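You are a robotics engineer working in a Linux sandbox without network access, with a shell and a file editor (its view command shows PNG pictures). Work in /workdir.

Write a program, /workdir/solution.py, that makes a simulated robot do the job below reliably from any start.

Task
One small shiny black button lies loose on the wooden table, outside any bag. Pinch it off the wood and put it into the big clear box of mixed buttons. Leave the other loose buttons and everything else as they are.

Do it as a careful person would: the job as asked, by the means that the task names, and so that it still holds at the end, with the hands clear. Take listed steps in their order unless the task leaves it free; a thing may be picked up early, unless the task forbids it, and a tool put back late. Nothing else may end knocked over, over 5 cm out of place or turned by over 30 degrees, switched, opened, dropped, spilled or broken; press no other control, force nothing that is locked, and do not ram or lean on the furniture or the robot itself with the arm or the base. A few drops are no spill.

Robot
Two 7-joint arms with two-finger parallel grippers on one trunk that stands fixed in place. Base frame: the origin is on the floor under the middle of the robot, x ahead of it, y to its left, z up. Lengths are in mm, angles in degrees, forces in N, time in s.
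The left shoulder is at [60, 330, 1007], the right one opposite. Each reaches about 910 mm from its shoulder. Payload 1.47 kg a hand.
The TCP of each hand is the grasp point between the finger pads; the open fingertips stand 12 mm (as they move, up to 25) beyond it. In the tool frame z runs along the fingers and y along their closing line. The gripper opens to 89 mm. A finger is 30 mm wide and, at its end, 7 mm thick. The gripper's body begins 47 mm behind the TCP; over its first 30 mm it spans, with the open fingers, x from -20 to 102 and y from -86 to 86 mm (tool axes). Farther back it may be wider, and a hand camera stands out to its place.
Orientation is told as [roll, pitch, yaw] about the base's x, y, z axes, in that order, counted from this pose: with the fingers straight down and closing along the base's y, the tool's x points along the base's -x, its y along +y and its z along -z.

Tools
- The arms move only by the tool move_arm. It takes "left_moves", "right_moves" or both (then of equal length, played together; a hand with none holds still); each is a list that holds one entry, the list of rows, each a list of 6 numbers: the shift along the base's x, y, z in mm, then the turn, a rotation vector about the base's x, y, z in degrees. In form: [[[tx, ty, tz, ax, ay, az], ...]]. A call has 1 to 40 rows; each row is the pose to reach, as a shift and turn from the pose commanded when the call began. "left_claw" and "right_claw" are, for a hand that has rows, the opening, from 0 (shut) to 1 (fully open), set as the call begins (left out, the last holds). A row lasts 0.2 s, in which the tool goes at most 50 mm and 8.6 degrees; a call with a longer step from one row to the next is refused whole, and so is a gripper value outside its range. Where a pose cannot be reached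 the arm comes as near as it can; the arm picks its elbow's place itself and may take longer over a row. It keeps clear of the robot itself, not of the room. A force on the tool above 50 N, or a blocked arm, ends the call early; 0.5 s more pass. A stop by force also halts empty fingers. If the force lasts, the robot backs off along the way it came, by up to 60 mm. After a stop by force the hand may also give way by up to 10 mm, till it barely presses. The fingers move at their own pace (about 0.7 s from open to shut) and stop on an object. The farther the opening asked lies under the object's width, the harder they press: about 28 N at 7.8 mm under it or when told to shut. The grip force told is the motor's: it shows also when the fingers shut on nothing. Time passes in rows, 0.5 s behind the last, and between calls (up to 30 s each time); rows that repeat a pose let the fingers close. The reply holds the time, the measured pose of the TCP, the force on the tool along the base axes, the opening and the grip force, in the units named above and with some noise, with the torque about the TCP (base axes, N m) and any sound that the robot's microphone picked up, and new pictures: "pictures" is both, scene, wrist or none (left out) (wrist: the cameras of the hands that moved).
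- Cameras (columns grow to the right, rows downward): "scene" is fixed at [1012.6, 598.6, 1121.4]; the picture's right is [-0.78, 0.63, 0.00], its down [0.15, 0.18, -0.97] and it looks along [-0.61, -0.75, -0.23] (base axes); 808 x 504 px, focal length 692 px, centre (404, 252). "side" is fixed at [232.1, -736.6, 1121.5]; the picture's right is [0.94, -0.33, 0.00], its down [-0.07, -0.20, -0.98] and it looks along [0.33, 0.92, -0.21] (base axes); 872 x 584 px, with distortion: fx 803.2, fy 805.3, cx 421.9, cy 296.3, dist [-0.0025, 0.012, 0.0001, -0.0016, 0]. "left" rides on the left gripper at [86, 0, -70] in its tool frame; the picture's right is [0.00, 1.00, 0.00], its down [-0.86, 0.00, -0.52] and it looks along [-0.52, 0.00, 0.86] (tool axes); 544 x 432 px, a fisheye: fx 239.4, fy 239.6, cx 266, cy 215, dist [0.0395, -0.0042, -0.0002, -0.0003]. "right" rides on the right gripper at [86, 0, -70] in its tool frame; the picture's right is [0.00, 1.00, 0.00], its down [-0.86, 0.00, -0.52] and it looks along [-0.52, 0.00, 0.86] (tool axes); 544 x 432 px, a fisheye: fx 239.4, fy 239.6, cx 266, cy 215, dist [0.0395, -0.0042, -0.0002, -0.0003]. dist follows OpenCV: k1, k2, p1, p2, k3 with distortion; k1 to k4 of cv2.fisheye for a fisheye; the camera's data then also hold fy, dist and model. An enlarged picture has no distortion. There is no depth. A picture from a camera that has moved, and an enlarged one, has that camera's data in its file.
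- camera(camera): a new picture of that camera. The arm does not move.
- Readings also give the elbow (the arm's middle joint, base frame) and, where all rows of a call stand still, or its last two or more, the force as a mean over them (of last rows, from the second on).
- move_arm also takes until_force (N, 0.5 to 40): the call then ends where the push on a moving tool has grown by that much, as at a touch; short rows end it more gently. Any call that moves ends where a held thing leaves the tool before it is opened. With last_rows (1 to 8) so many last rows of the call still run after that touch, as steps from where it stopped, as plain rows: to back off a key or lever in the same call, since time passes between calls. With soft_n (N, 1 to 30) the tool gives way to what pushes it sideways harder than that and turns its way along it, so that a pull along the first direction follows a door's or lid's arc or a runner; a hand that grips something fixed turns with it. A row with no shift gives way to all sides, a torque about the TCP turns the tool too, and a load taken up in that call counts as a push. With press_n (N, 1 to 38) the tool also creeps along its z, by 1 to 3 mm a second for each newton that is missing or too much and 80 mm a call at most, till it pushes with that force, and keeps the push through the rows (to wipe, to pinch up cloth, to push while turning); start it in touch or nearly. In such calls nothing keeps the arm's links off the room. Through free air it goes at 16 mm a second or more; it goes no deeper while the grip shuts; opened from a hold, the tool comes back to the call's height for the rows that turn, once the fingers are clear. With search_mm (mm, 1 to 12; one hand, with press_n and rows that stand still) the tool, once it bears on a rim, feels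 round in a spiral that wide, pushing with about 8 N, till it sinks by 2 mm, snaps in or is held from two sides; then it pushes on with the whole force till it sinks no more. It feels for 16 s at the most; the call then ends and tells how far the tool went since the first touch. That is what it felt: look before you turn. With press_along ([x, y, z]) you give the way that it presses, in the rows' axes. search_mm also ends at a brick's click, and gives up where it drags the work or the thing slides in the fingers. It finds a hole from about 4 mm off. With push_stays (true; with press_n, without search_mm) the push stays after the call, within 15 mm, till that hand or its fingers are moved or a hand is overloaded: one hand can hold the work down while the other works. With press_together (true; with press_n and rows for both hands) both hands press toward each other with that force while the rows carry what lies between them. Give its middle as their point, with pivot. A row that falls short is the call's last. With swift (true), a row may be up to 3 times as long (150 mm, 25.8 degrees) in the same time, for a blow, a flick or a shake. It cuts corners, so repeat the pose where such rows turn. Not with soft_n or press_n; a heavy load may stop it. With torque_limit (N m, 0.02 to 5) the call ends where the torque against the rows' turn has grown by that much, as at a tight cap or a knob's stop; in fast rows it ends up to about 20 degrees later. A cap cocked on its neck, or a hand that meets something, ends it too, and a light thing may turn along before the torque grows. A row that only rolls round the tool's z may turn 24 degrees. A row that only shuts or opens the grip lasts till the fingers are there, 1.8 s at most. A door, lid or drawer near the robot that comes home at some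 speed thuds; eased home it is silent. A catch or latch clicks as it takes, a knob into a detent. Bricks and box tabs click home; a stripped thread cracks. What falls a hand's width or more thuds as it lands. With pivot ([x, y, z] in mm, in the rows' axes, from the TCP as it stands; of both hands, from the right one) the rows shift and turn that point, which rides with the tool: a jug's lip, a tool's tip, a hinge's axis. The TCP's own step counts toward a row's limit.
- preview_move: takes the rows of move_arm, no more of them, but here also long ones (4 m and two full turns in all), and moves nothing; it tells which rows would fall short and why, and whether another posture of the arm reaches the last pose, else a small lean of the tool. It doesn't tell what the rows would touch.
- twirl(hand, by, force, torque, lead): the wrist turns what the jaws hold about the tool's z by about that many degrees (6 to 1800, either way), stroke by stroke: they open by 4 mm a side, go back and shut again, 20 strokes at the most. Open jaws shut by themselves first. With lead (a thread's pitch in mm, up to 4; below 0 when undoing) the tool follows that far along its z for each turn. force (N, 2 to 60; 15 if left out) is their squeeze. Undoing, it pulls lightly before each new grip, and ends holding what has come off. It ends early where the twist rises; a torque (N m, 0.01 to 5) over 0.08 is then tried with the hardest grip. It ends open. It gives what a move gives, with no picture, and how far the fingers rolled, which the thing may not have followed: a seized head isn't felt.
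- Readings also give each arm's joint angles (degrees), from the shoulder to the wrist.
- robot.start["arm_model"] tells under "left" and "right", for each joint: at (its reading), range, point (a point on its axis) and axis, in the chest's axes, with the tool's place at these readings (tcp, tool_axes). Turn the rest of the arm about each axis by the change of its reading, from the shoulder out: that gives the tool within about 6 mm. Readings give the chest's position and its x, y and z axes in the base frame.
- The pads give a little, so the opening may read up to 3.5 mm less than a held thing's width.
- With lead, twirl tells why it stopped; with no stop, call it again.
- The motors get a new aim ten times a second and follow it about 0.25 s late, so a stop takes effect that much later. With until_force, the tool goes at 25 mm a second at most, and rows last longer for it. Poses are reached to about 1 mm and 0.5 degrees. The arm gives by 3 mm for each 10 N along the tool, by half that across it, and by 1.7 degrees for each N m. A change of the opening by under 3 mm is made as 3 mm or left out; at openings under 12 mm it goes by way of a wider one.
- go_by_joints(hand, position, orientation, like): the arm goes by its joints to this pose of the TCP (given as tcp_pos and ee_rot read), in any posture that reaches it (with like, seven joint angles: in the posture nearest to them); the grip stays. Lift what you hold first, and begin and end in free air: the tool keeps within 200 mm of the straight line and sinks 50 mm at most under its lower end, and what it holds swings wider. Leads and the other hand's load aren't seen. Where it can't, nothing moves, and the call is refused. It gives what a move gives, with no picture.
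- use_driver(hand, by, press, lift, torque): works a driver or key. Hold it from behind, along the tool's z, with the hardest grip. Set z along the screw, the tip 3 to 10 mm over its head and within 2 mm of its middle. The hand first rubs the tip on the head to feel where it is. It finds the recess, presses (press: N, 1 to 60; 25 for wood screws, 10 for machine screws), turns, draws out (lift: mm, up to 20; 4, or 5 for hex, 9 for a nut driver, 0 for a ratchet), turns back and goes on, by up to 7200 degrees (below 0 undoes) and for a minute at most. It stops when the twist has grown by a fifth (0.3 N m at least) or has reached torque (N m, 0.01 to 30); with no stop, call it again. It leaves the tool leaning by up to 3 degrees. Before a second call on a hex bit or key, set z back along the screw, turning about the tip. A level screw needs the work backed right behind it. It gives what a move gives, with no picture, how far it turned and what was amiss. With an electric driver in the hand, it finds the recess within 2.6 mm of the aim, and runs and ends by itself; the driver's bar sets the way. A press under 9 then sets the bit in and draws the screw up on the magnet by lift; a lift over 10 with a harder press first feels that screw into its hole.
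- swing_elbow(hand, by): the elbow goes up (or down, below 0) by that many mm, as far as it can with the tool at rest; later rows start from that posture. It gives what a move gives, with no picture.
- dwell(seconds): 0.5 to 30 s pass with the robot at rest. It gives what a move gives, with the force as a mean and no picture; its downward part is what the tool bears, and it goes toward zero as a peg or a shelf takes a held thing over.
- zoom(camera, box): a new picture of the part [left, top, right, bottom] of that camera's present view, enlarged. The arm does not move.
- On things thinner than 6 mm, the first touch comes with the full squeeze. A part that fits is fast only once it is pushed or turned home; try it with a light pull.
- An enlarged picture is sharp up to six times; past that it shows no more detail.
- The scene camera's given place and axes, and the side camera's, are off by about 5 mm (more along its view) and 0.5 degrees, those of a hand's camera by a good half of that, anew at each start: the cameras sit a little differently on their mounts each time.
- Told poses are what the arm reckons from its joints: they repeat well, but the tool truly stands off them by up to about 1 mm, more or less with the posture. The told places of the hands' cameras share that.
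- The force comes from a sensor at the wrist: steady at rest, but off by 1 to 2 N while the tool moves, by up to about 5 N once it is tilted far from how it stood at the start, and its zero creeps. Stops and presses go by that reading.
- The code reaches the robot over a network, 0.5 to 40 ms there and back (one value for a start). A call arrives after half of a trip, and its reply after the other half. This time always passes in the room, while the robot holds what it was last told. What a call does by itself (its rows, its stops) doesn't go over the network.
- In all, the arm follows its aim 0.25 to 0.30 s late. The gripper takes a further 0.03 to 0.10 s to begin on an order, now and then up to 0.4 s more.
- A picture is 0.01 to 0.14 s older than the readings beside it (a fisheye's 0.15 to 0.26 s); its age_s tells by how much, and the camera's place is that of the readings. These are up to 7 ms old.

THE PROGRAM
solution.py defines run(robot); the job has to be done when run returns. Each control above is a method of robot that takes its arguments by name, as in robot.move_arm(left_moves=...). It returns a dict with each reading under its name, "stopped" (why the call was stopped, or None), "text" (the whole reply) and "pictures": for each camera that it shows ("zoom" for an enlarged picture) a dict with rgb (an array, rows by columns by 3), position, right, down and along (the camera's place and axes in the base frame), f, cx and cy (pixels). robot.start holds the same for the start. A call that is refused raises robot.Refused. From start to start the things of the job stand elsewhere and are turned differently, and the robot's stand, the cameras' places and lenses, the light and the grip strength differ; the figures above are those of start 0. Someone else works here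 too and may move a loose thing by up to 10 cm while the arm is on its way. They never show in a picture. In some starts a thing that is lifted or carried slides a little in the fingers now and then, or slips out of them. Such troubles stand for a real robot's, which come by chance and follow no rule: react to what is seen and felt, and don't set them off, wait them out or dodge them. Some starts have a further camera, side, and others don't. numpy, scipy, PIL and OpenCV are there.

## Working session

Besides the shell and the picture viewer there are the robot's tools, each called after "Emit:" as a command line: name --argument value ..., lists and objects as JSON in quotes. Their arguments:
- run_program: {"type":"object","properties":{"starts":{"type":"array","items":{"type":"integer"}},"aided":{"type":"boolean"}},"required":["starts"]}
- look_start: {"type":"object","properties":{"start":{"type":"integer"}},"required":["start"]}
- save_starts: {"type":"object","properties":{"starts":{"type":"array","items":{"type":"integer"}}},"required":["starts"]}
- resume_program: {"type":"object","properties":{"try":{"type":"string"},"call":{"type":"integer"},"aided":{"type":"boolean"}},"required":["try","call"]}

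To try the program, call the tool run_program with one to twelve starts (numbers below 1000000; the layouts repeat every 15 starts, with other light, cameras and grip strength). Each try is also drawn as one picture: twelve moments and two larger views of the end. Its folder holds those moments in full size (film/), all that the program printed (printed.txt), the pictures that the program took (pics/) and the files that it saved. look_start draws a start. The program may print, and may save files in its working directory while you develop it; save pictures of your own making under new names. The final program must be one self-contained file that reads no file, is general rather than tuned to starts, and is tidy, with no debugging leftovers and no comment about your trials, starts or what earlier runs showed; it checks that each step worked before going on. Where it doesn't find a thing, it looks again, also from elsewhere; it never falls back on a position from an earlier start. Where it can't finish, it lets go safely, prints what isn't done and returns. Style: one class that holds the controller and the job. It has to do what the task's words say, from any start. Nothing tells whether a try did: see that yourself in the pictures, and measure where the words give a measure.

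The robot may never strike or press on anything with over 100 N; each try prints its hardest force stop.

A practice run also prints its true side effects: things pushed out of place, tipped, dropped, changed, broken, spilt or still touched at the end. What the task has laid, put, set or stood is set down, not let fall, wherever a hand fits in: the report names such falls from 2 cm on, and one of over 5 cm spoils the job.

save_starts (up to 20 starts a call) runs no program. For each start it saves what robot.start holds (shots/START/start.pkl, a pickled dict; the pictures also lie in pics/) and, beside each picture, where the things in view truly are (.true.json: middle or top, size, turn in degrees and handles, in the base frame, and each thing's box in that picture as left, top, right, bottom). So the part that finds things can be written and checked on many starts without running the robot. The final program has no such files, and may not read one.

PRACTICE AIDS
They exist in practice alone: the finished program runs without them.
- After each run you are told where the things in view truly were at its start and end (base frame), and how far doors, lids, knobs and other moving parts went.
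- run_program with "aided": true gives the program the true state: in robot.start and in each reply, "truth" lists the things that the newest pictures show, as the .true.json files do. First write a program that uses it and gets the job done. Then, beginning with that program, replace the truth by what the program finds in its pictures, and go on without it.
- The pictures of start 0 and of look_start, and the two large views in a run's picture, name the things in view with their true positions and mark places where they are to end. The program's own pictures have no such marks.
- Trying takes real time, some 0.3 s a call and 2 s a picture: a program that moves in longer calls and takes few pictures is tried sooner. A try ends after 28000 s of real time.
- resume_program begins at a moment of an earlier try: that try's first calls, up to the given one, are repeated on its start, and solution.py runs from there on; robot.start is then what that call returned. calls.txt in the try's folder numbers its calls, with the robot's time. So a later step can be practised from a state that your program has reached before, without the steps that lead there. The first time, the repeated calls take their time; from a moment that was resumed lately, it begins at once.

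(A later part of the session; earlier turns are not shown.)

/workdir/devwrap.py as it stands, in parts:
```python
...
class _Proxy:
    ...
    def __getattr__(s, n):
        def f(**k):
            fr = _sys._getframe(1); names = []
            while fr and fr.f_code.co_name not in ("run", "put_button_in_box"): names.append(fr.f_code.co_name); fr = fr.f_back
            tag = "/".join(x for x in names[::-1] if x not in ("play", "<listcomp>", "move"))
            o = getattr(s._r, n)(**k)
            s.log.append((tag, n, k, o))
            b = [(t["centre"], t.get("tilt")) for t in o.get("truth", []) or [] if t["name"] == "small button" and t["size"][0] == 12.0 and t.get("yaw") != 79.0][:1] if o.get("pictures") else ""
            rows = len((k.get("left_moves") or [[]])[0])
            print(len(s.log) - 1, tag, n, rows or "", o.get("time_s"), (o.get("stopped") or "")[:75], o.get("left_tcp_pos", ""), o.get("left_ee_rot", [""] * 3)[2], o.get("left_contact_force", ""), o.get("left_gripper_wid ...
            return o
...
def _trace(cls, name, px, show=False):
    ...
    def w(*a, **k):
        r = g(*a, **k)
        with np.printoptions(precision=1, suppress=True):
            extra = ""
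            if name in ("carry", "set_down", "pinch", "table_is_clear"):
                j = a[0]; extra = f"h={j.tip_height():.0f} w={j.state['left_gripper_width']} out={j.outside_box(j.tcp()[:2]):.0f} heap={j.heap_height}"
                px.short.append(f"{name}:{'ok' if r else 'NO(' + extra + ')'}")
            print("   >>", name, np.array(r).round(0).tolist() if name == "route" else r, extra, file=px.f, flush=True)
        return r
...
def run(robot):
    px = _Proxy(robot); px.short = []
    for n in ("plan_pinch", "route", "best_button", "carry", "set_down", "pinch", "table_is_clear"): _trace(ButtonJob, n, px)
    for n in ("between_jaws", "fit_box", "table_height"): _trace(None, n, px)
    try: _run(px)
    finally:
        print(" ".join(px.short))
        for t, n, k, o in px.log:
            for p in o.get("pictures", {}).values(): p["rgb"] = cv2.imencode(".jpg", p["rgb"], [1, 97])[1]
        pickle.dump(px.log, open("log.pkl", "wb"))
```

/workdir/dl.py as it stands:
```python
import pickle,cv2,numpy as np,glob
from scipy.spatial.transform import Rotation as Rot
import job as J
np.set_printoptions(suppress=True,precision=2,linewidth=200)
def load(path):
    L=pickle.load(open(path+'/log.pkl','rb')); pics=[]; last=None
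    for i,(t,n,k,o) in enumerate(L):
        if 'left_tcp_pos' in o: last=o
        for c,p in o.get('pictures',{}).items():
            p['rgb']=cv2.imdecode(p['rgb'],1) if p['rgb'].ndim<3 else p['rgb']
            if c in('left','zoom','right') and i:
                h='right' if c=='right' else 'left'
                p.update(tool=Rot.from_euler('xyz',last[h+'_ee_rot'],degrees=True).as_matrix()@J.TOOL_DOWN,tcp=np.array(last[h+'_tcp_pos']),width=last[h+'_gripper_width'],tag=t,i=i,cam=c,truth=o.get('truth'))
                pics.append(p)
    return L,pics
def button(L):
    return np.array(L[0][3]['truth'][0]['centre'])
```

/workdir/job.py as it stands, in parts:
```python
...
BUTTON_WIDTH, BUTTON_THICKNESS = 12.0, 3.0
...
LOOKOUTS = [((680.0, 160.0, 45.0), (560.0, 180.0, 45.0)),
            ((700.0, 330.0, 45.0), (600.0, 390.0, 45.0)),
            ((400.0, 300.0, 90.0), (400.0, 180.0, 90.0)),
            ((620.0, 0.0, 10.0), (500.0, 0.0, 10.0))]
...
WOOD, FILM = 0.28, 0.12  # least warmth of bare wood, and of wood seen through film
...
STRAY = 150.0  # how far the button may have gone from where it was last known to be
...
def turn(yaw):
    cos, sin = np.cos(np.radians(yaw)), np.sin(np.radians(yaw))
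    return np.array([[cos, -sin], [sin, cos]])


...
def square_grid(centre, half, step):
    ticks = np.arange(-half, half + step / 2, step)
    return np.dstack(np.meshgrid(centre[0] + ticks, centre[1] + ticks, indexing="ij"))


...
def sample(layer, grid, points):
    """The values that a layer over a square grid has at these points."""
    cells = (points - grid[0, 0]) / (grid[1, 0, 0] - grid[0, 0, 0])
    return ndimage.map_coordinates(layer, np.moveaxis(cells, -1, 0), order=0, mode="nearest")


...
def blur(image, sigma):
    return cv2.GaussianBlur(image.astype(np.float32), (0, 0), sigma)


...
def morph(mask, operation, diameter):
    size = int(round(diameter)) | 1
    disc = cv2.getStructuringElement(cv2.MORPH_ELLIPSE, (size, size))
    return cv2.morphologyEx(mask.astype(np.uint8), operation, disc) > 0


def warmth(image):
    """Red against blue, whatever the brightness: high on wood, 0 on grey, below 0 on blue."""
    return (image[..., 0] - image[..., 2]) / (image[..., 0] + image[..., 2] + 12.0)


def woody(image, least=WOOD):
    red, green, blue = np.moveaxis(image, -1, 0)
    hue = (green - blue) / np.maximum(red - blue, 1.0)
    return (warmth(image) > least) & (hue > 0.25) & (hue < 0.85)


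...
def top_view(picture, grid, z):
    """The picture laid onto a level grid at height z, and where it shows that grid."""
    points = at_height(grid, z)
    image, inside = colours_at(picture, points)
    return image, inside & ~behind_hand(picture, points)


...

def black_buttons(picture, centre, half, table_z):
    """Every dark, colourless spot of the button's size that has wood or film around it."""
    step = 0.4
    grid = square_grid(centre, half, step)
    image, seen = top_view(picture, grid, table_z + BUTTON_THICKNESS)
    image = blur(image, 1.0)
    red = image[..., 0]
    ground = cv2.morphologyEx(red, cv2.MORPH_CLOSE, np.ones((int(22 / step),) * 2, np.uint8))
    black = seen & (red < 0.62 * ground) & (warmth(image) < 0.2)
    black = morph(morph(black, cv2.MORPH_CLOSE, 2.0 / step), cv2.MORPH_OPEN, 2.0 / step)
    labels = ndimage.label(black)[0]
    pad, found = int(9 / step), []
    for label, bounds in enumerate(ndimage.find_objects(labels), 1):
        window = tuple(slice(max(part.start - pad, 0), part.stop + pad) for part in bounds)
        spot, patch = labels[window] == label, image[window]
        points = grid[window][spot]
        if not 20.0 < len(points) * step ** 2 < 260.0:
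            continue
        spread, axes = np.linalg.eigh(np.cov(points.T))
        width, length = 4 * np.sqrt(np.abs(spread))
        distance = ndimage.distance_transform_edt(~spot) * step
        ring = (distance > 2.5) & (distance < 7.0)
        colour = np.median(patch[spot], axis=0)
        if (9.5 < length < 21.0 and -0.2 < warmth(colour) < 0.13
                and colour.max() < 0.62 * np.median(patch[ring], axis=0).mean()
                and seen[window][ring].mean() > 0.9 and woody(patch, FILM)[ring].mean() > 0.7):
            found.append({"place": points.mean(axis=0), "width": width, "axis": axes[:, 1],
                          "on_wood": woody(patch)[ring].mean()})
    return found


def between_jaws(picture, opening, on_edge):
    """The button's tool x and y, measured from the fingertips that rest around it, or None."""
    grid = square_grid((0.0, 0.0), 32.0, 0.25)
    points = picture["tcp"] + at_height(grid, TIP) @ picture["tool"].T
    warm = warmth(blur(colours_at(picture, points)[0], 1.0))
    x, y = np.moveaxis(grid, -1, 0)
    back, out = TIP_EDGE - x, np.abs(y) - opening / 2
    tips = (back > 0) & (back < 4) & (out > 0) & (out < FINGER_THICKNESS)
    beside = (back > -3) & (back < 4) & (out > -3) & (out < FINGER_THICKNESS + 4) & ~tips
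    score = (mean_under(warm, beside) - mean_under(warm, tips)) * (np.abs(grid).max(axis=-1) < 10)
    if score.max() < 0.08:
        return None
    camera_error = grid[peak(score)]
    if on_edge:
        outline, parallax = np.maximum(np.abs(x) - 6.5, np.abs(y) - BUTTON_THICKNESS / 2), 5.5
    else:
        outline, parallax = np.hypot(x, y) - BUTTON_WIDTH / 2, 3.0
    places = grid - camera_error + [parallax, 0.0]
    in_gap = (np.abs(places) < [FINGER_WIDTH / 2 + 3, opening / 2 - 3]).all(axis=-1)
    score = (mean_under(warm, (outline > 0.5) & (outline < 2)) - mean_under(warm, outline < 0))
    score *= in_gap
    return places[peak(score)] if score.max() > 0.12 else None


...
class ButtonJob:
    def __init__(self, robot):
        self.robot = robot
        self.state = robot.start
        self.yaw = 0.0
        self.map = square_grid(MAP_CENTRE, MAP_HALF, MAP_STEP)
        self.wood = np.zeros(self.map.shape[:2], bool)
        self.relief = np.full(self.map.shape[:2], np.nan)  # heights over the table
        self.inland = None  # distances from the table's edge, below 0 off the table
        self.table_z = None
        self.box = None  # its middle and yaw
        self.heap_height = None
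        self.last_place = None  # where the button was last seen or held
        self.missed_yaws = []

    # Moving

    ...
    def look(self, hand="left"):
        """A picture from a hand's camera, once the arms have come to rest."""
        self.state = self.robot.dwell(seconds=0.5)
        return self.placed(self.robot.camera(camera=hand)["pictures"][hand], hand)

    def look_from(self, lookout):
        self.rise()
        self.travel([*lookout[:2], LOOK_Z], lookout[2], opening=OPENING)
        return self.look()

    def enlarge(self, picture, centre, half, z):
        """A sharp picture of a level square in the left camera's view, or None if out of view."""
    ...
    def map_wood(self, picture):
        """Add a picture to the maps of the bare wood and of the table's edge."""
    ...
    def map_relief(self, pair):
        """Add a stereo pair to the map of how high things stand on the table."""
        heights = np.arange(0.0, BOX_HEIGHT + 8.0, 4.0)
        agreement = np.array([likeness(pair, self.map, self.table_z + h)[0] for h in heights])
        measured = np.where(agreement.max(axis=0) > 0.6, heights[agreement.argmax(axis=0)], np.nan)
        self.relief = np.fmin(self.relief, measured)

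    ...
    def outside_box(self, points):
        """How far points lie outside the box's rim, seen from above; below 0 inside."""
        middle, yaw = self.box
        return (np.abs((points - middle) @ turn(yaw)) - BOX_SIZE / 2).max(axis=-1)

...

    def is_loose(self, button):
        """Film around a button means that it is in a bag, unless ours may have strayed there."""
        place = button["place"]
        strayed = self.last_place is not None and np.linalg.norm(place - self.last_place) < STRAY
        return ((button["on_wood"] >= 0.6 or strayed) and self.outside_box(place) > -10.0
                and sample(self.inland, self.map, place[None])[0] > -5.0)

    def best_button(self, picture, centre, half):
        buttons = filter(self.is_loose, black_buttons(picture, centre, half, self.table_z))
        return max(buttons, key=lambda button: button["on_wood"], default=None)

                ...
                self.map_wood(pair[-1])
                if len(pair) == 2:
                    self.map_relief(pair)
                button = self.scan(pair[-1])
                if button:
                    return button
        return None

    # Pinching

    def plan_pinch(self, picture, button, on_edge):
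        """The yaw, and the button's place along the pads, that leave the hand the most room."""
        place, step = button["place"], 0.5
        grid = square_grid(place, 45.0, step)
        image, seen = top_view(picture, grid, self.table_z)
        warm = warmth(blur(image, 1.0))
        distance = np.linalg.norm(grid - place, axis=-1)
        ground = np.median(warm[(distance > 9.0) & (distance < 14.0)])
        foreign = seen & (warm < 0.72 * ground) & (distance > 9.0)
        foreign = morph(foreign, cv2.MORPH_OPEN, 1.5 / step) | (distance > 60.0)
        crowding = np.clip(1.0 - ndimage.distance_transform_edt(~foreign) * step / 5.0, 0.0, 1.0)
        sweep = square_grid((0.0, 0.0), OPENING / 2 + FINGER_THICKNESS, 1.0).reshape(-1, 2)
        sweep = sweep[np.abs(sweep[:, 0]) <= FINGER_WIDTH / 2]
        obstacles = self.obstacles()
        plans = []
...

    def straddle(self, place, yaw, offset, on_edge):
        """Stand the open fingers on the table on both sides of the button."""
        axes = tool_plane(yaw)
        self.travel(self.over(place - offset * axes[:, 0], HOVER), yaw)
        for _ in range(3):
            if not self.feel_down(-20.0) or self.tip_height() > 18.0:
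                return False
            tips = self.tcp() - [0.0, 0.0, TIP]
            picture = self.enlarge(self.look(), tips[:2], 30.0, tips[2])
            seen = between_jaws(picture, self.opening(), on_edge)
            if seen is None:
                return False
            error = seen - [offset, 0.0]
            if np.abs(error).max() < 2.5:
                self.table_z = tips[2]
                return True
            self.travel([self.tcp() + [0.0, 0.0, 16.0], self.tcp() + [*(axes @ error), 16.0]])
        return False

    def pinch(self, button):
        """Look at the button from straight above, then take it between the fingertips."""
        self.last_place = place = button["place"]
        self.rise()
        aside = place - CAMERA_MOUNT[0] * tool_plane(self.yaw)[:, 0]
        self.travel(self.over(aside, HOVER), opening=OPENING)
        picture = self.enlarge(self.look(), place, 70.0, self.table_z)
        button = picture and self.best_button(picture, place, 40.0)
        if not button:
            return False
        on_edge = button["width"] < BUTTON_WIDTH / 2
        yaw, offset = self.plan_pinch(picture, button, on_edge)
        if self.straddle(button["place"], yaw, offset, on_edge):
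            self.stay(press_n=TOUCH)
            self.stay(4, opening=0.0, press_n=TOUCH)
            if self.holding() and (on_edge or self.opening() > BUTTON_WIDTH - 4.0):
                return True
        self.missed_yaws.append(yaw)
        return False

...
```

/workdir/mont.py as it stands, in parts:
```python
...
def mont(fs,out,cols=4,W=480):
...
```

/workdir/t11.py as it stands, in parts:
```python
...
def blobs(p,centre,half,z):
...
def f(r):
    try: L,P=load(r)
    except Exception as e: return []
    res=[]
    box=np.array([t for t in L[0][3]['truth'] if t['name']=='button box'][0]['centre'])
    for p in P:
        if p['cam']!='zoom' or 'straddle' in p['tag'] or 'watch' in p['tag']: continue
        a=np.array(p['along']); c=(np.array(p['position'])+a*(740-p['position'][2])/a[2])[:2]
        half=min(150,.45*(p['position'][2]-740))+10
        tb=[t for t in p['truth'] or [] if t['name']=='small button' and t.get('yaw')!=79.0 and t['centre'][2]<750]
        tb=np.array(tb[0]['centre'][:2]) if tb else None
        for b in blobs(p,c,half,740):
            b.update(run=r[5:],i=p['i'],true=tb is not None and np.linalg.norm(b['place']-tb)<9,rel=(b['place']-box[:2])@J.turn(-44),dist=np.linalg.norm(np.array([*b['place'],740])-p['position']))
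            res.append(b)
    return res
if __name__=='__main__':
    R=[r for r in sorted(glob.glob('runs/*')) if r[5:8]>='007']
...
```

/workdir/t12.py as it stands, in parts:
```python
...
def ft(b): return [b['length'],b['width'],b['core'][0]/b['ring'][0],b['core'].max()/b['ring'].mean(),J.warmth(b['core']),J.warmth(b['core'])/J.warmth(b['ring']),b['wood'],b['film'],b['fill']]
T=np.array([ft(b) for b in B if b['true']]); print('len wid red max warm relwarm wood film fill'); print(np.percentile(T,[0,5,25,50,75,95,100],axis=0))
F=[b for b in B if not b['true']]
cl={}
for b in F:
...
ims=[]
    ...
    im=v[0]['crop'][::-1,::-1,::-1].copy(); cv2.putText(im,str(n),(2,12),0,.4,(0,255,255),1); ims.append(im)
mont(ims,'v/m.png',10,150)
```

View /workdir/v/m.png

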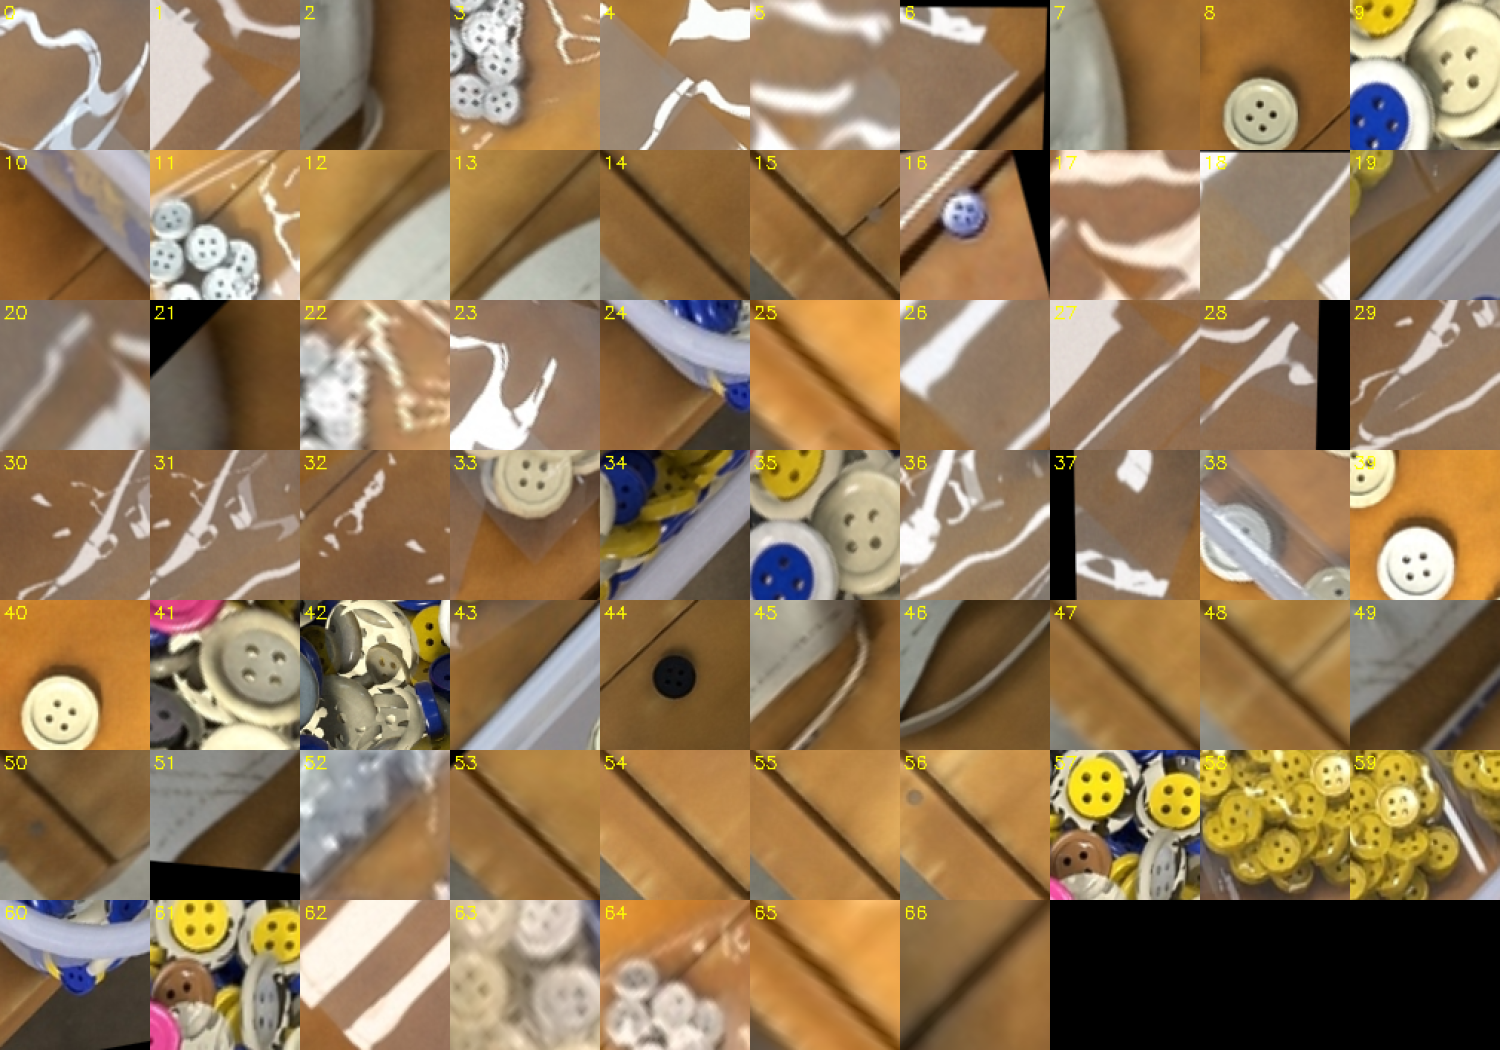

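```bash
cd /workdir && cat > t13.py <<'E'
from t11 import *
L,P=load('runs/012_start18')
for p in P:
    if p['i'] in (13,35,72):
        a=np.array(p['along']); c=(np.array(p['position'])+a*(740-p['position'][2])/a[2])[:2]
        print(p['i'],p['cam'],c,p['cx'],p['cy'],p['f'],p['rgb'].shape,p['along'])
        for b in blobs(p,np.array([439,176]),60,740): print({k:v for k,v in b.items() if k!='crop'})
        print(J.black_buttons(p,np.array([439,176]),60,740))
E
python t13.py
```

```text
13 zoom [659.55 275.67] 266.0 517.6 382.8 (544, 544, 3) [ 0.37  0.36 -0.86]
{'place': array([438.45, 180.3 ]), 'width': np.float64(12.234668346327107), 'length': np.float64(12.675364751911323), 'core': array([22.53, 19.66, 18.6 ], dtype=float32), 'ring': array([145.85,  93.89,  46.33], dtype=float32), 'film': np.float64(1.0), 'wood': np.float64(1.0), 'fill': np.float64(0.998368860658596)}
[]
35 zoom [656.69 276.5 ] 271.8 516.0 383.1 (544, 544, 3) [ 0.36  0.36 -0.86]
{'place': array([438.23, 180.07]), 'width': np.float64(12.299931474973372), 'length': np.float64(12.671561784724716), 'core': array([20.52, 18.76, 17.84], dtype=float32), 'ring': array([139.34,  89.55,  44.25], dtype=float32), 'film': np.float64(1.0), 'wood': np.float64(1.0), 'fill': np.float64(0.9985978403200655)}
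[]
72 zoom [436.02 304.04] 270.1 646.4 507.6 (544, 544, 3) [ 0.    0.52 -0.86]
{'place': array([437.27, 177.86]), 'width': np.float64(12.479738474744018), 'length': np.float64(13.396121802932688), 'core': array([19.36, 16.35, 15.85], dtype=float32), 'ring': array([139.62,  88.95,  42.84], dtype=float32), 'film': np.float64(1.0), 'wood': np.float64(1.0), 'fill': np.float64(0.9979974486139429)}
[{'place': array([436.94, 177.8 ]), 'width': np.float64(10.117989595595267), 'axis': array([0.13, 0.99]), 'on_wood': np.float64(1.0)}]
```

```bash
cd /workdir && python - <<'E'
s=open('t11.py').read()
s=s.replace("a=np.array(p['along']); c=","H,W=p['rgb'].shape[:2]; a=np.array(p['along'])+np.array(p['right'])*(W/2-p['cx'])/p['f']+np.array(p['down'])*(H/2-p['cy'])/p['f']; c=")
s=s.replace("half=min(150,.45*(p['position'][2]-740))+10","half=min(220,.55*(p['position'][2]-740))+10")
open('t11.py','w').write(s)
s=open('t12.py').read()
s=s.replace("F=[b for b in B if not b['true']]","F=[b for b in B if not b['true'] and ft(b)[3]<.9 and ft(b)[5]<.8 and b['film']>.6]")
s=s.replace("mont(ims,","""while len(ims)%10: ims.append(ims[0]*0)
TT=[b for b in B if b['true']]
for key in (3,5,0):
  for b in sorted(TT,key=lambda b:-ft(b)[key])[:10]:
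    im=b['crop'][::-1,::-1,::-1].copy(); cv2.putText(im,f"{ft(b)[key]:.2f} {b['dist']:.0f}",(2,12),0,.4,(0,255,255),1); ims.append(im)
mont(ims,""")
open('t12.py','w').write(s)
E
time python t11.py; python t12.py | cut -c1-200
```

```text
699 62
len wid red max warm relwarm wood film fill
[[ 8.04  4.28  0.12  0.2  -0.06 -0.14  0.72  0.76  0.79]
 [12.41 11.58  0.14  0.21 -0.06 -0.12  0.91  0.98  0.98]
 [12.77 12.07  0.17  0.25 -0.02 -0.05  1.    1.    1.  ]
 [13.12 12.24  0.18  0.27 -0.01 -0.02  1.    1.    1.  ]
 [13.46 12.42  0.2   0.3   0.01  0.03  1.    1.    1.  ]
 [15.05 12.6   0.26  0.37  0.18  0.39  1.    1.    1.  ]
 [21.56 13.04  0.64  0.89  0.21  0.46  1.    1.    1.  ]]
0 [-399.   -7.] 9 [12.69 11.89  0.13  0.22 -0.08 -0.18  1.    1.    0.99] [15.06 12.42  0.29  0.43  0.19  0.4   1.    1.    1.  ]
1 [ 68. 174.] 5 [17.04  5.45  0.57  0.77  0.19  0.52  0.69  1.    0.73] [22.69 10.07  0.68  0.89  0.34  0.73  0.9   1.    0.84]
2 [ 36. 174.] 4 [13.31  4.99  0.52  0.71  0.29  0.58  0.8   0.9   0.83] [15.26  5.9   0.56  0.75  0.35  0.77  0.98  1.    0.88]
3 [ 57. 140.] 3 [10.46  5.61  0.51  0.7   0.11  0.31  0.55  0.75  0.84] [19.22 10.43  0.69  0.89  0.26  0.67  0.72  1.    0.95]
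4 [ 58. -56.] 3 [20.83 15.67  0.29  0.88 -0.42 -2.28  0.02  0.67  0.8 ] [20.99 15.78  0.3   0.9  -0.4  -2.09  0.04  0.73  0.82]
5 [15.  5.] 2 [ 9.24  6.3   0.33  0.5  -0.06 -0.29  0.07  0.6   0.84] [10.07  6.48  0.34  0.51 -0.02 -0.11  0.07  0.6   0.86]
6 [ 19. -51.] 2 [13.68  8.88  0.26  0.29  0.06  0.44  0.03  0.65  0.9 ] [13.68  9.09  0.26  0.3   0.07  0.45  0.03  0.76  0.91]
7 [228. -68.] 2 [12.86  6.63  0.36  0.53  0.26  0.56  0.41  0.66  0.93] [13.4   6.74  0.37  0.55  0.27  0.58  0.44  0.66  0.94]
8 [-77. -17.] 2 [22.41 16.72  0.2   0.71 -0.51 -6.1   0.05  0.6   0.95] [22.7  16.84  0.2   0.73 -0.49 -5.73  0.06  0.67  0.95]
9 [156. -29.] 2 [19.29 13.57  0.13  0.69 -0.58 -5.5   0.01  0.6   0.96] [19.62 13.71  0.15  0.73 -0.57 -5.27  0.02  0.63  0.97]
10 [-20.   4.] 1 [23.74 13.41  0.1   0.56 -0.54 -1.13  0.48  0.65  0.92] [23.74 13.41  0.1   0.56 -0.54 -1.13  0.48  0.65  0.92]
11 [-231.  296.] 1 [8.66 3.71 0.57 0.79 0.23 0.62 0.64 0.73 0.95] [8.66 3.71 0.57 0.79 0.23 0.62 0.64 0.73 0.95]
12 [79. 31.] 1 [ 8.21  5.21  0.16  0.43 -0.32 -1.05  0.46  0.61  0.89] [ 8.21  5.21  0.16  0.43 -0.32 -1.05  0.46  0.61  0.89]
13 [-115.  -62.] 1 [14.68  7.39  0.57  0.81  0.19  0.47  0.21  0.61  0.87] [14.68  7.39  0.57  0.81  0.19  0.47  0.21  0.61  0.87]
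14 [83. 18.] 1 [12.82  5.05  0.26  0.29  0.04  0.35  0.26  0.62  0.92] [12.82  5.05  0.26  0.29  0.04  0.35  0.26  0.62  0.92]
15 [61.  4.] 1 [15.19  9.25  0.25  0.3   0.09  0.42  0.28  0.64  0.93] [15.19  9.25  0.25  0.3   0.09  0.42  0.28  0.64  0.93]
16 [ 57. -75.] 1 [16.24 10.03  0.51  0.71  0.15  0.45  0.49  0.69  0.93] [16.24 10.03  0.51  0.71  0.15  0.45  0.49  0.69  0.93]
17 [-99. 303.] 1 [ 8.33  5.4   0.7   0.88 -0.03 -0.16  0.    0.68  0.93] [ 8.33  5.4   0.7   0.88 -0.03 -0.16  0.    0.68  0.93]
18 [-320.   56.] 1 [9.49 5.24 0.62 0.87 0.33 0.79 0.57 0.69 0.91] [9.49 5.24 0.62 0.87 0.33 0.79 0.57 0.69 0.91]
19 [-273. -132.] 1 [8.14 5.78 0.44 0.51 0.06 0.48 0.   0.73 0.99] [8.14 5.78 0.44 0.51 0.06 0.48 0.   0.73 0.99]
20 [-208.  -88.] 1 [9.24 7.92 0.44 0.51 0.08 0.65 0.   0.77 0.98] [9.24 7.92 0.44 0.51 0.08 0.65 0.   0.77 0.98]
21 [-137.  -62.] 1 [16.62  9.93  0.38  0.58  0.24  0.5   0.29  0.65  0.88] [16.62  9.93  0.38  0.58  0.24  0.5   0.29  0.65  0.88]
22 [-503. -124.] 1 [18.99 10.06  0.18  0.21  0.06  0.32  0.    0.61  0.93] [18.99 10.06  0.18  0.21  0.06  0.32  0.    0.61  0.93]
23 [111. -53.] 1 [23.83  9.86  0.25  0.54 -0.29 -1.86  0.    0.74  0.81] [23.83  9.86  0.25  0.54 -0.29 -1.86  0.    0.74  0.81]
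real	0m22.016s
user	0m36.305s
sys	0m4.479s
```

View /workdir/v/m.png

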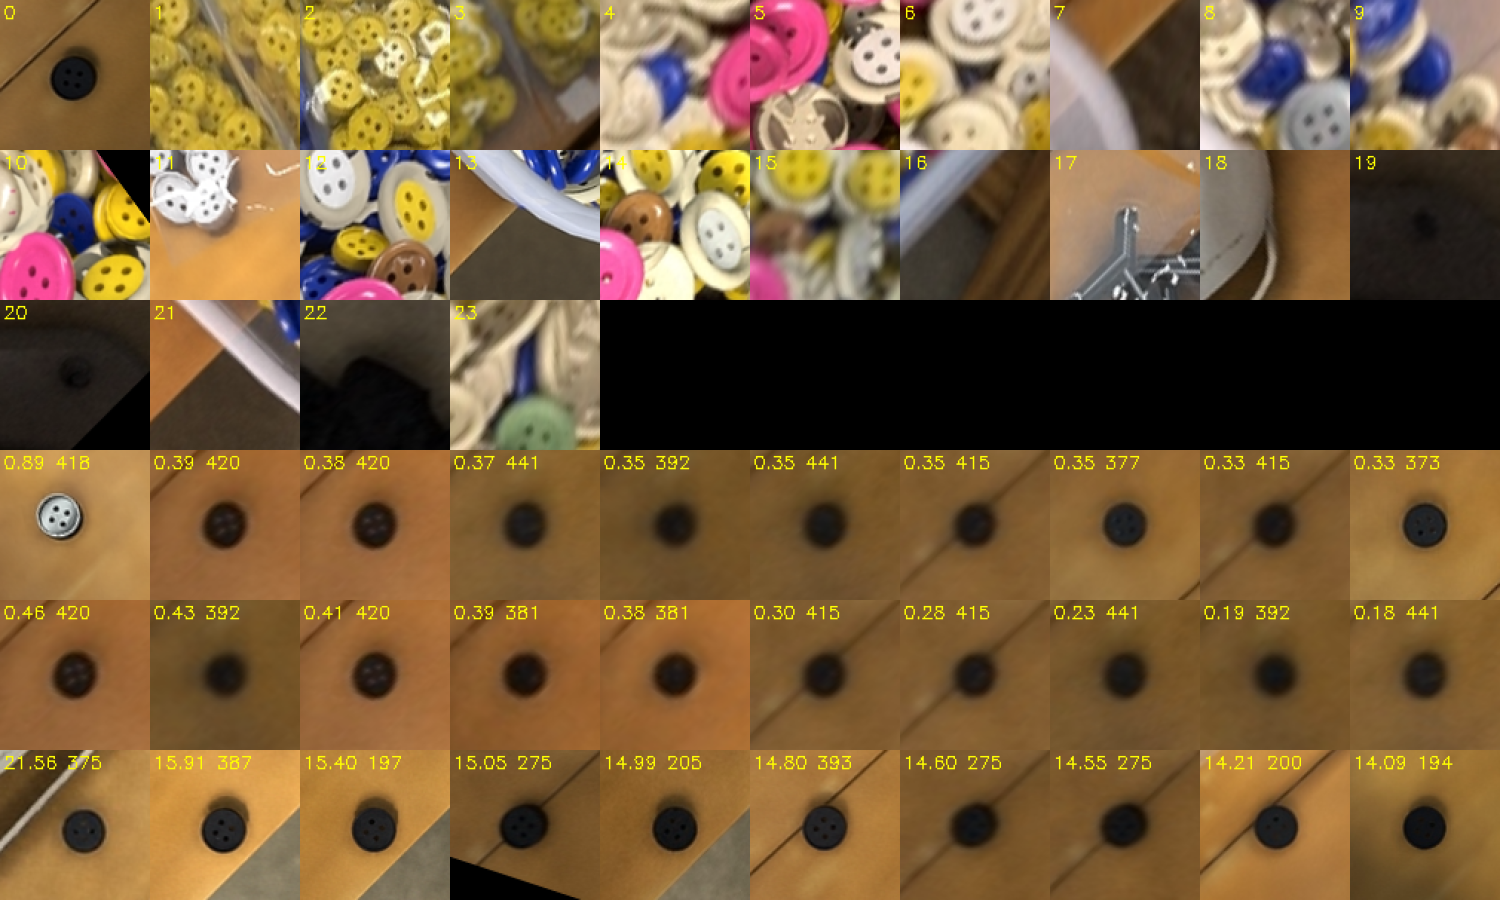

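```bash
cd /workdir && python - <<'E'
s=open('job.py').read()
a=s.index('def black_buttons'); b=s.index('def between_jaws')
s=s[:a]+'''def black_buttons(picture, centre, half, table_z):
    """Every dark, colourless spot of the button's size that has wood or film around it."""
    step = 0.4
    grid = square_grid(centre, half, step)
    image, seen = top_view(picture, grid, table_z + BUTTON_THICKNESS)
    image = blur(image, 1.0)
    red = image[..., 0]
    ground = cv2.morphologyEx(red, cv2.MORPH_CLOSE, np.ones((int(22 / step),) * 2, np.uint8))
    dark = seen & ((red < 0.45 * ground) | ((red < 0.62 * ground) & (warmth(image) < 0.2)))
    dark = morph(morph(dark, cv2.MORPH_CLOSE, 2.0 / step), cv2.MORPH_OPEN, 2.4 / step)
    labels = ndimage.label(dark)[0]
    pad, found = int(8 / step), []
    for label, bounds in enumerate(ndimage.find_objects(labels), 1):
        if any(part.start < pad or part.stop > len(grid) - pad for part in bounds):
            continue
        window = tuple(slice(part.start - pad, part.stop + pad) for part in bounds)
        spot, patch = labels[window] == label, image[window]
        points = grid[window][spot]
        if not 20.0 < len(points) * step ** 2 < 260.0:
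            continue
        spread, axes = np.linalg.eigh(np.cov(points.T))
        width, length = 4 * np.sqrt(np.abs(spread))
        inward, outward = (ndimage.distance_transform_edt(side) * step for side in (spot, ~spot))
        ring = (outward > 2.5) & (outward < 7.0)
        core = np.median(patch[inward > inward.max() / 2], axis=0)
        around = np.median(patch[ring], axis=0)
        if (9.5 < length < 21.0 and -0.2 < warmth(core) < 0.55 * warmth(around)
                and core.max() < 0.55 * around.mean()
                and seen[window][ring].mean() > 0.9 and woody(patch, FILM)[ring].mean() > 0.7):
            found.append({"place": points.mean(axis=0), "width": width, "axis": axes[:, 1],
                          "on_wood": woody(patch)[ring].mean()})
    return found


'''+s[b:]
open('job.py','w').write(s)
E
cat > t14.py <<'E'
from dl import *; from mont import mont
import sys,pickle
from multiprocessing import Pool
def f(r):
    try: L,P=load(r)
    except Exception as e: return []
    res=[]
    T=L[0][3].get('truth')
    if not T: return []
    box=np.array([t for t in T if t['name']=='button box'][0]['centre'])
    for p in P:
        if p['cam']!='zoom' or 'straddle' in p['tag'] or 'watch' in p['tag']: continue
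        H,W=p['rgb'].shape[:2]; a=np.array(p['along'])+np.array(p['right'])*(W/2-p['cx'])/p['f']+np.array(p['down'])*(H/2-p['cy'])/p['f']; c=(np.array(p['position'])+a*(740-p['position'][2])/a[2])[:2]
        half=min(220,.55*(p['position'][2]-740))+10
        tb=[t for t in p['truth'] or [] if t['name']=='small button' and t.get('yaw')!=79.0 and t['centre'][2]<750 and np.abs((np.array(t['centre'][:2])-box[:2])@J.turn(-44)/[131,89]).max()>1]
        tilt=tb[0].get('tilt') if tb else None
        tb=np.array(tb[0]['centre'][:2]) if tb else None
        crop=lambda c:J.top_view(p,J.square_grid(c,20,.4),743)[0].astype(np.uint8)[::-1,::-1,::-1].copy()
        hit=False
        for b in J.black_buttons(p,c,half,740):
            rel=(b['place']-box[:2])@J.turn(-44)
            if (np.abs(rel)<[121,79]).all() or rel[1]<-70: continue
            t=tb is not None and np.linalg.norm(b['place']-tb)<12; hit|=t
            res.append(dict(b,kind='T' if t else 'F',run=r[5:],i=p['i'],rel=rel,crop=crop(b['place']),err=np.linalg.norm(b['place']-tb) if t else 0,tilt=tilt))
        if not hit and tb is not None and np.abs(tb-c).max()<half-16 and J.top_view(p,J.square_grid(tb,16,2),743)[1].all():
            res.append(dict(kind='M',run=r[5:],i=p['i'],crop=crop(tb),tilt=tilt))
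    return res
if __name__=='__main__':
    R=[r for r in sorted(glob.glob('runs/*')) if r[5:8]>=sys.argv[1]]
    with Pool(2) as P: B=sum(P.map(f,R),[])
    T=[b for b in B if b['kind']=='T']; print(len(T),np.percentile([[b['width'],b['on_wood'],b['err']] for b in T],[0,5,50,95,100],axis=0))
    ims=[]
    for b in [b for b in B if b['kind']!='T']+[b for b in T if b['width']<10 or b['on_wood']<.9 or (b['tilt'] or 0)>20]:
        print(b['kind'],b['run'],b['i'],b.get('rel'),b.get('width'),b.get('on_wood'),b['tilt']); im=b['crop']; cv2.putText(im,f"{b['kind']} {b['run'][:3]}_{b['run'][9:]} {b['i']}",(2,12),0,.35,(0,255,255),1); ims.append(im)
    if ims: mont(ims[:60],'v/m.png',10,150)
E
python t14.py 004
```

```text
79 [[ 9.86  0.91  1.07]
 [10.22  0.95  1.45]
 [11.47  1.    3.03]
 [11.93  1.    6.06]
 [12.01  1.    7.02]]
M 004_start6 9 None None None 0
M 004_start6 14 None None None 0
F 008_start10 6 [-399.1    -6.91] 11.74432703300909 1.0 None
F 008_start10 11 [-399.3    -7.11] 11.38122499101426 1.0 None
F 008_start10 15 [-400.05   -6.3 ] 11.446305495032629 1.0 None
M 008_start21 7 None None None 0
M 009_start6 16 None None None 0
M 009_start6 25 None None None 0
M 009_start6 27 None None None 0
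M 009_start6 30 None None None 0
M 009_start6 38 None None None 0
F 011_start10 11 [-400.5    -6.25] 11.369302324954617 1.0 None
F 011_start10 15 [-400.92   -5.39] 11.453387918353279 1.0 None
F 011_start25 11 [-397.85  -11.11] 11.37221003488443 1.0 None
F 011_start25 12 [-397.54  -11.3 ] 10.82970250621424 1.0 None
F 011_start25 14 [-397.86  -11.  ] 11.668168347646827 1.0 None
F 011_start25 18 [-399.6    -9.78] 11.609760233622138 1.0 None
F 012_start18 47 [-403.74   43.35] 6.485402336826572 0.6173733195449845 0
F 012_start18 51 [-403.83   43.28] 6.4166702971659095 0.6185125735687533 0
T 012_start22 15 [-418.01  -21.84] 9.862920417154973 1.0 0
```

View /workdir/v/m.png

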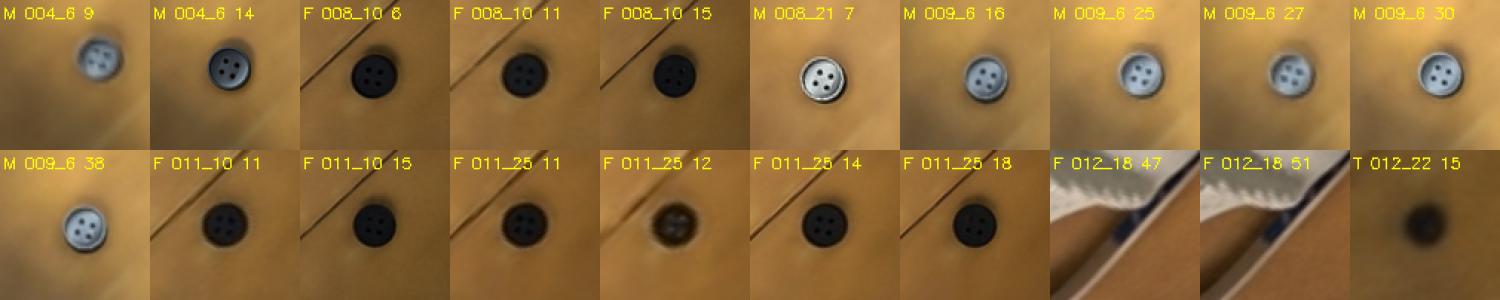

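```bash
cd /workdir && python - <<'E'
s=open('job.py').read()
s=s.replace('''        if (9.5 < length < 21.0 and -0.2 < warmth(core) < 0.55 * warmth(around)
                and core.max() < 0.55 * around.mean()
                and seen[window][ring].mean() > 0.9 and woody(patch, FILM)[ring].mean() > 0.7):
            found.append({"place": points.mean(axis=0), "width": width, "axis": axes[:, 1],
                          "on_wood": woody(patch)[ring].mean()})
''','''        free = woody(patch, FILM)[ring].mean()
        if (9.5 < length < 21.0 and free > 0.7 and seen[window][ring].mean() > 0.9
                and -0.2 < warmth(core) < 0.55 * warmth(around)
                and core.max() < 0.55 * around.mean()):
            found.append({"place": points.mean(axis=0), "width": width, "axis": axes[:, 1],
                          "free": free, "on_wood": woody(patch)[ring].mean() > 0.8})
''')
a=s.index('    def is_loose'); b=s.index('    # Pinching')
s=s[:a]+'''    def buttons_on_table(self, picture, centre, half):
        """The black buttons on the table that an enlarged part of this picture shows."""
        close_up = self.enlarge(picture, centre, half, self.table_z)
        buttons = black_buttons(close_up, centre, half, self.table_z) if close_up else []
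        return [{**button, "picture": close_up} for button in buttons
                if self.outside_box(button["place"]) > -10.0
                and sample(self.inland, self.map, button["place"][None])[0] > -5.0]

    def scan(self, picture):
        """Yield the black buttons in the left camera's view, going through it tile by tile."""
        pitch = 0.6 * (picture["position"][2] - self.table_z)
        ahead = picture["position"][:2] + 0.2 * pitch * turn(self.yaw)[:, 0]
        tiles = square_grid(ahead, pitch, pitch).reshape(-1, 2)
        for centre in sorted(tiles, key=lambda tile: np.linalg.norm(tile - ahead)):
            image, seen = top_view(picture, square_grid(centre, pitch / 2, 3.0), self.table_z)
            if (seen & woody(image)).mean() > 0.02:
                yield from self.buttons_on_table(picture, centre, pitch / 2 + 20.0)

    def sightings(self):
        """Yield the black buttons seen from where the hand is, then from every lookout."""
        yield from self.scan(self.look())
        for lookouts in LOOKOUTS:
            pair = []
            for lookout in lookouts:
                pair.append(self.look_from(lookout))
                self.map_wood(pair[-1])
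                yield from self.scan(pair[-1])
            self.map_relief(pair)

    def search(self):
        """The button on bare wood, else the likeliest one near where it was last; or None."""
        nearby = []
        for button in self.sightings():
            if button["on_wood"]:
                return button
            if self.last_place is not None and np.hypot(*button["place"] - self.last_place) < STRAY:
                nearby.append(button)
        return max(nearby, key=lambda button: button["free"], default=None)

'''+s[b:]
s=s.replace('''        picture = self.enlarge(self.look(), place, 70.0, self.table_z)
        button = picture and self.best_button(picture, place, 40.0)
        if not button:
            return False
''','''        buttons = [seen for seen in self.buttons_on_table(self.look(), place, 70.0)
                   if np.linalg.norm(seen["place"] - place) < 30.0]
        if not buttons:
            return False
        button = max(buttons, key=lambda seen: seen["free"])
''')
s=s.replace("self.plan_pinch(picture, button, on_edge)","self.plan_pinch(button, on_edge)").replace("def plan_pinch(self, picture, button, on_edge)","def plan_pinch(self, button, on_edge)")
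s=s.replace('''        image, seen = top_view(picture, grid, self.table_z)
        warm = warmth(blur(image, 1.0))
        distance''','''        image, seen = top_view(button["picture"], grid, self.table_z)
        warm = warmth(blur(image, 1.0))
        distance''')
s=s.replace('''        self.last_place = None
        self.state = self.robot.dwell(seconds=10.0)
        return not self.scan(self.look_from(LOOKOUTS[0][1]))
''','''        self.state = self.robot.dwell(seconds=15.0)
        return not any(button["on_wood"] for button in self.scan(self.look_from(LOOKOUTS[0][1])))
''')
open('job.py','w').write(s)
s=open('devwrap.py').read()
s=s.replace('"best_button", ','"buttons_on_table", ')
s=s.replace('''            print("   >>", name,''','''            if name == "buttons_on_table":
                if r: print("   >> seen", [{k: v for k, v in b.items() if k != "picture"} for b in r], file=px.f, flush=True)
            else: print("   >>", name,''')
s=s.replace('t["size"][0] == 12.0 and t.get("yaw") != 79.0]','t["size"][0] == 12.0]')
open('devwrap.py','w').write(s)
E
grep -n "small button" -A8 start0/pics/000_left.true.json 2>/dev/null | head -5; python - <<'E'
import pickle
L=pickle.load(open('/workdir/runs/012_start22/log.pkl','rb'))
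print([t for t in L[0][3]['truth'] if t['name']=='small button'])
E
cd /workdir; python -c "import job" && cat job.py devwrap.py > solution.py; awk 'length>100' job.py
```

```text
[{'name': 'small button', 'centre': [407.0, 207.0, 741.0], 'size': [12.0, 12.0, 3.0], 'yaw': -171.0, 'tilt': 0, 'foot_top_z': [740.0, 743.0]}, {'name': 'small button', 'centre': [692.0, 109.0, 741.0], 'size': [12.0, 12.0, 3.0], 'yaw': 79.0, 'tilt': 0, 'foot_top_z': [740.0, 743.0]}]
```

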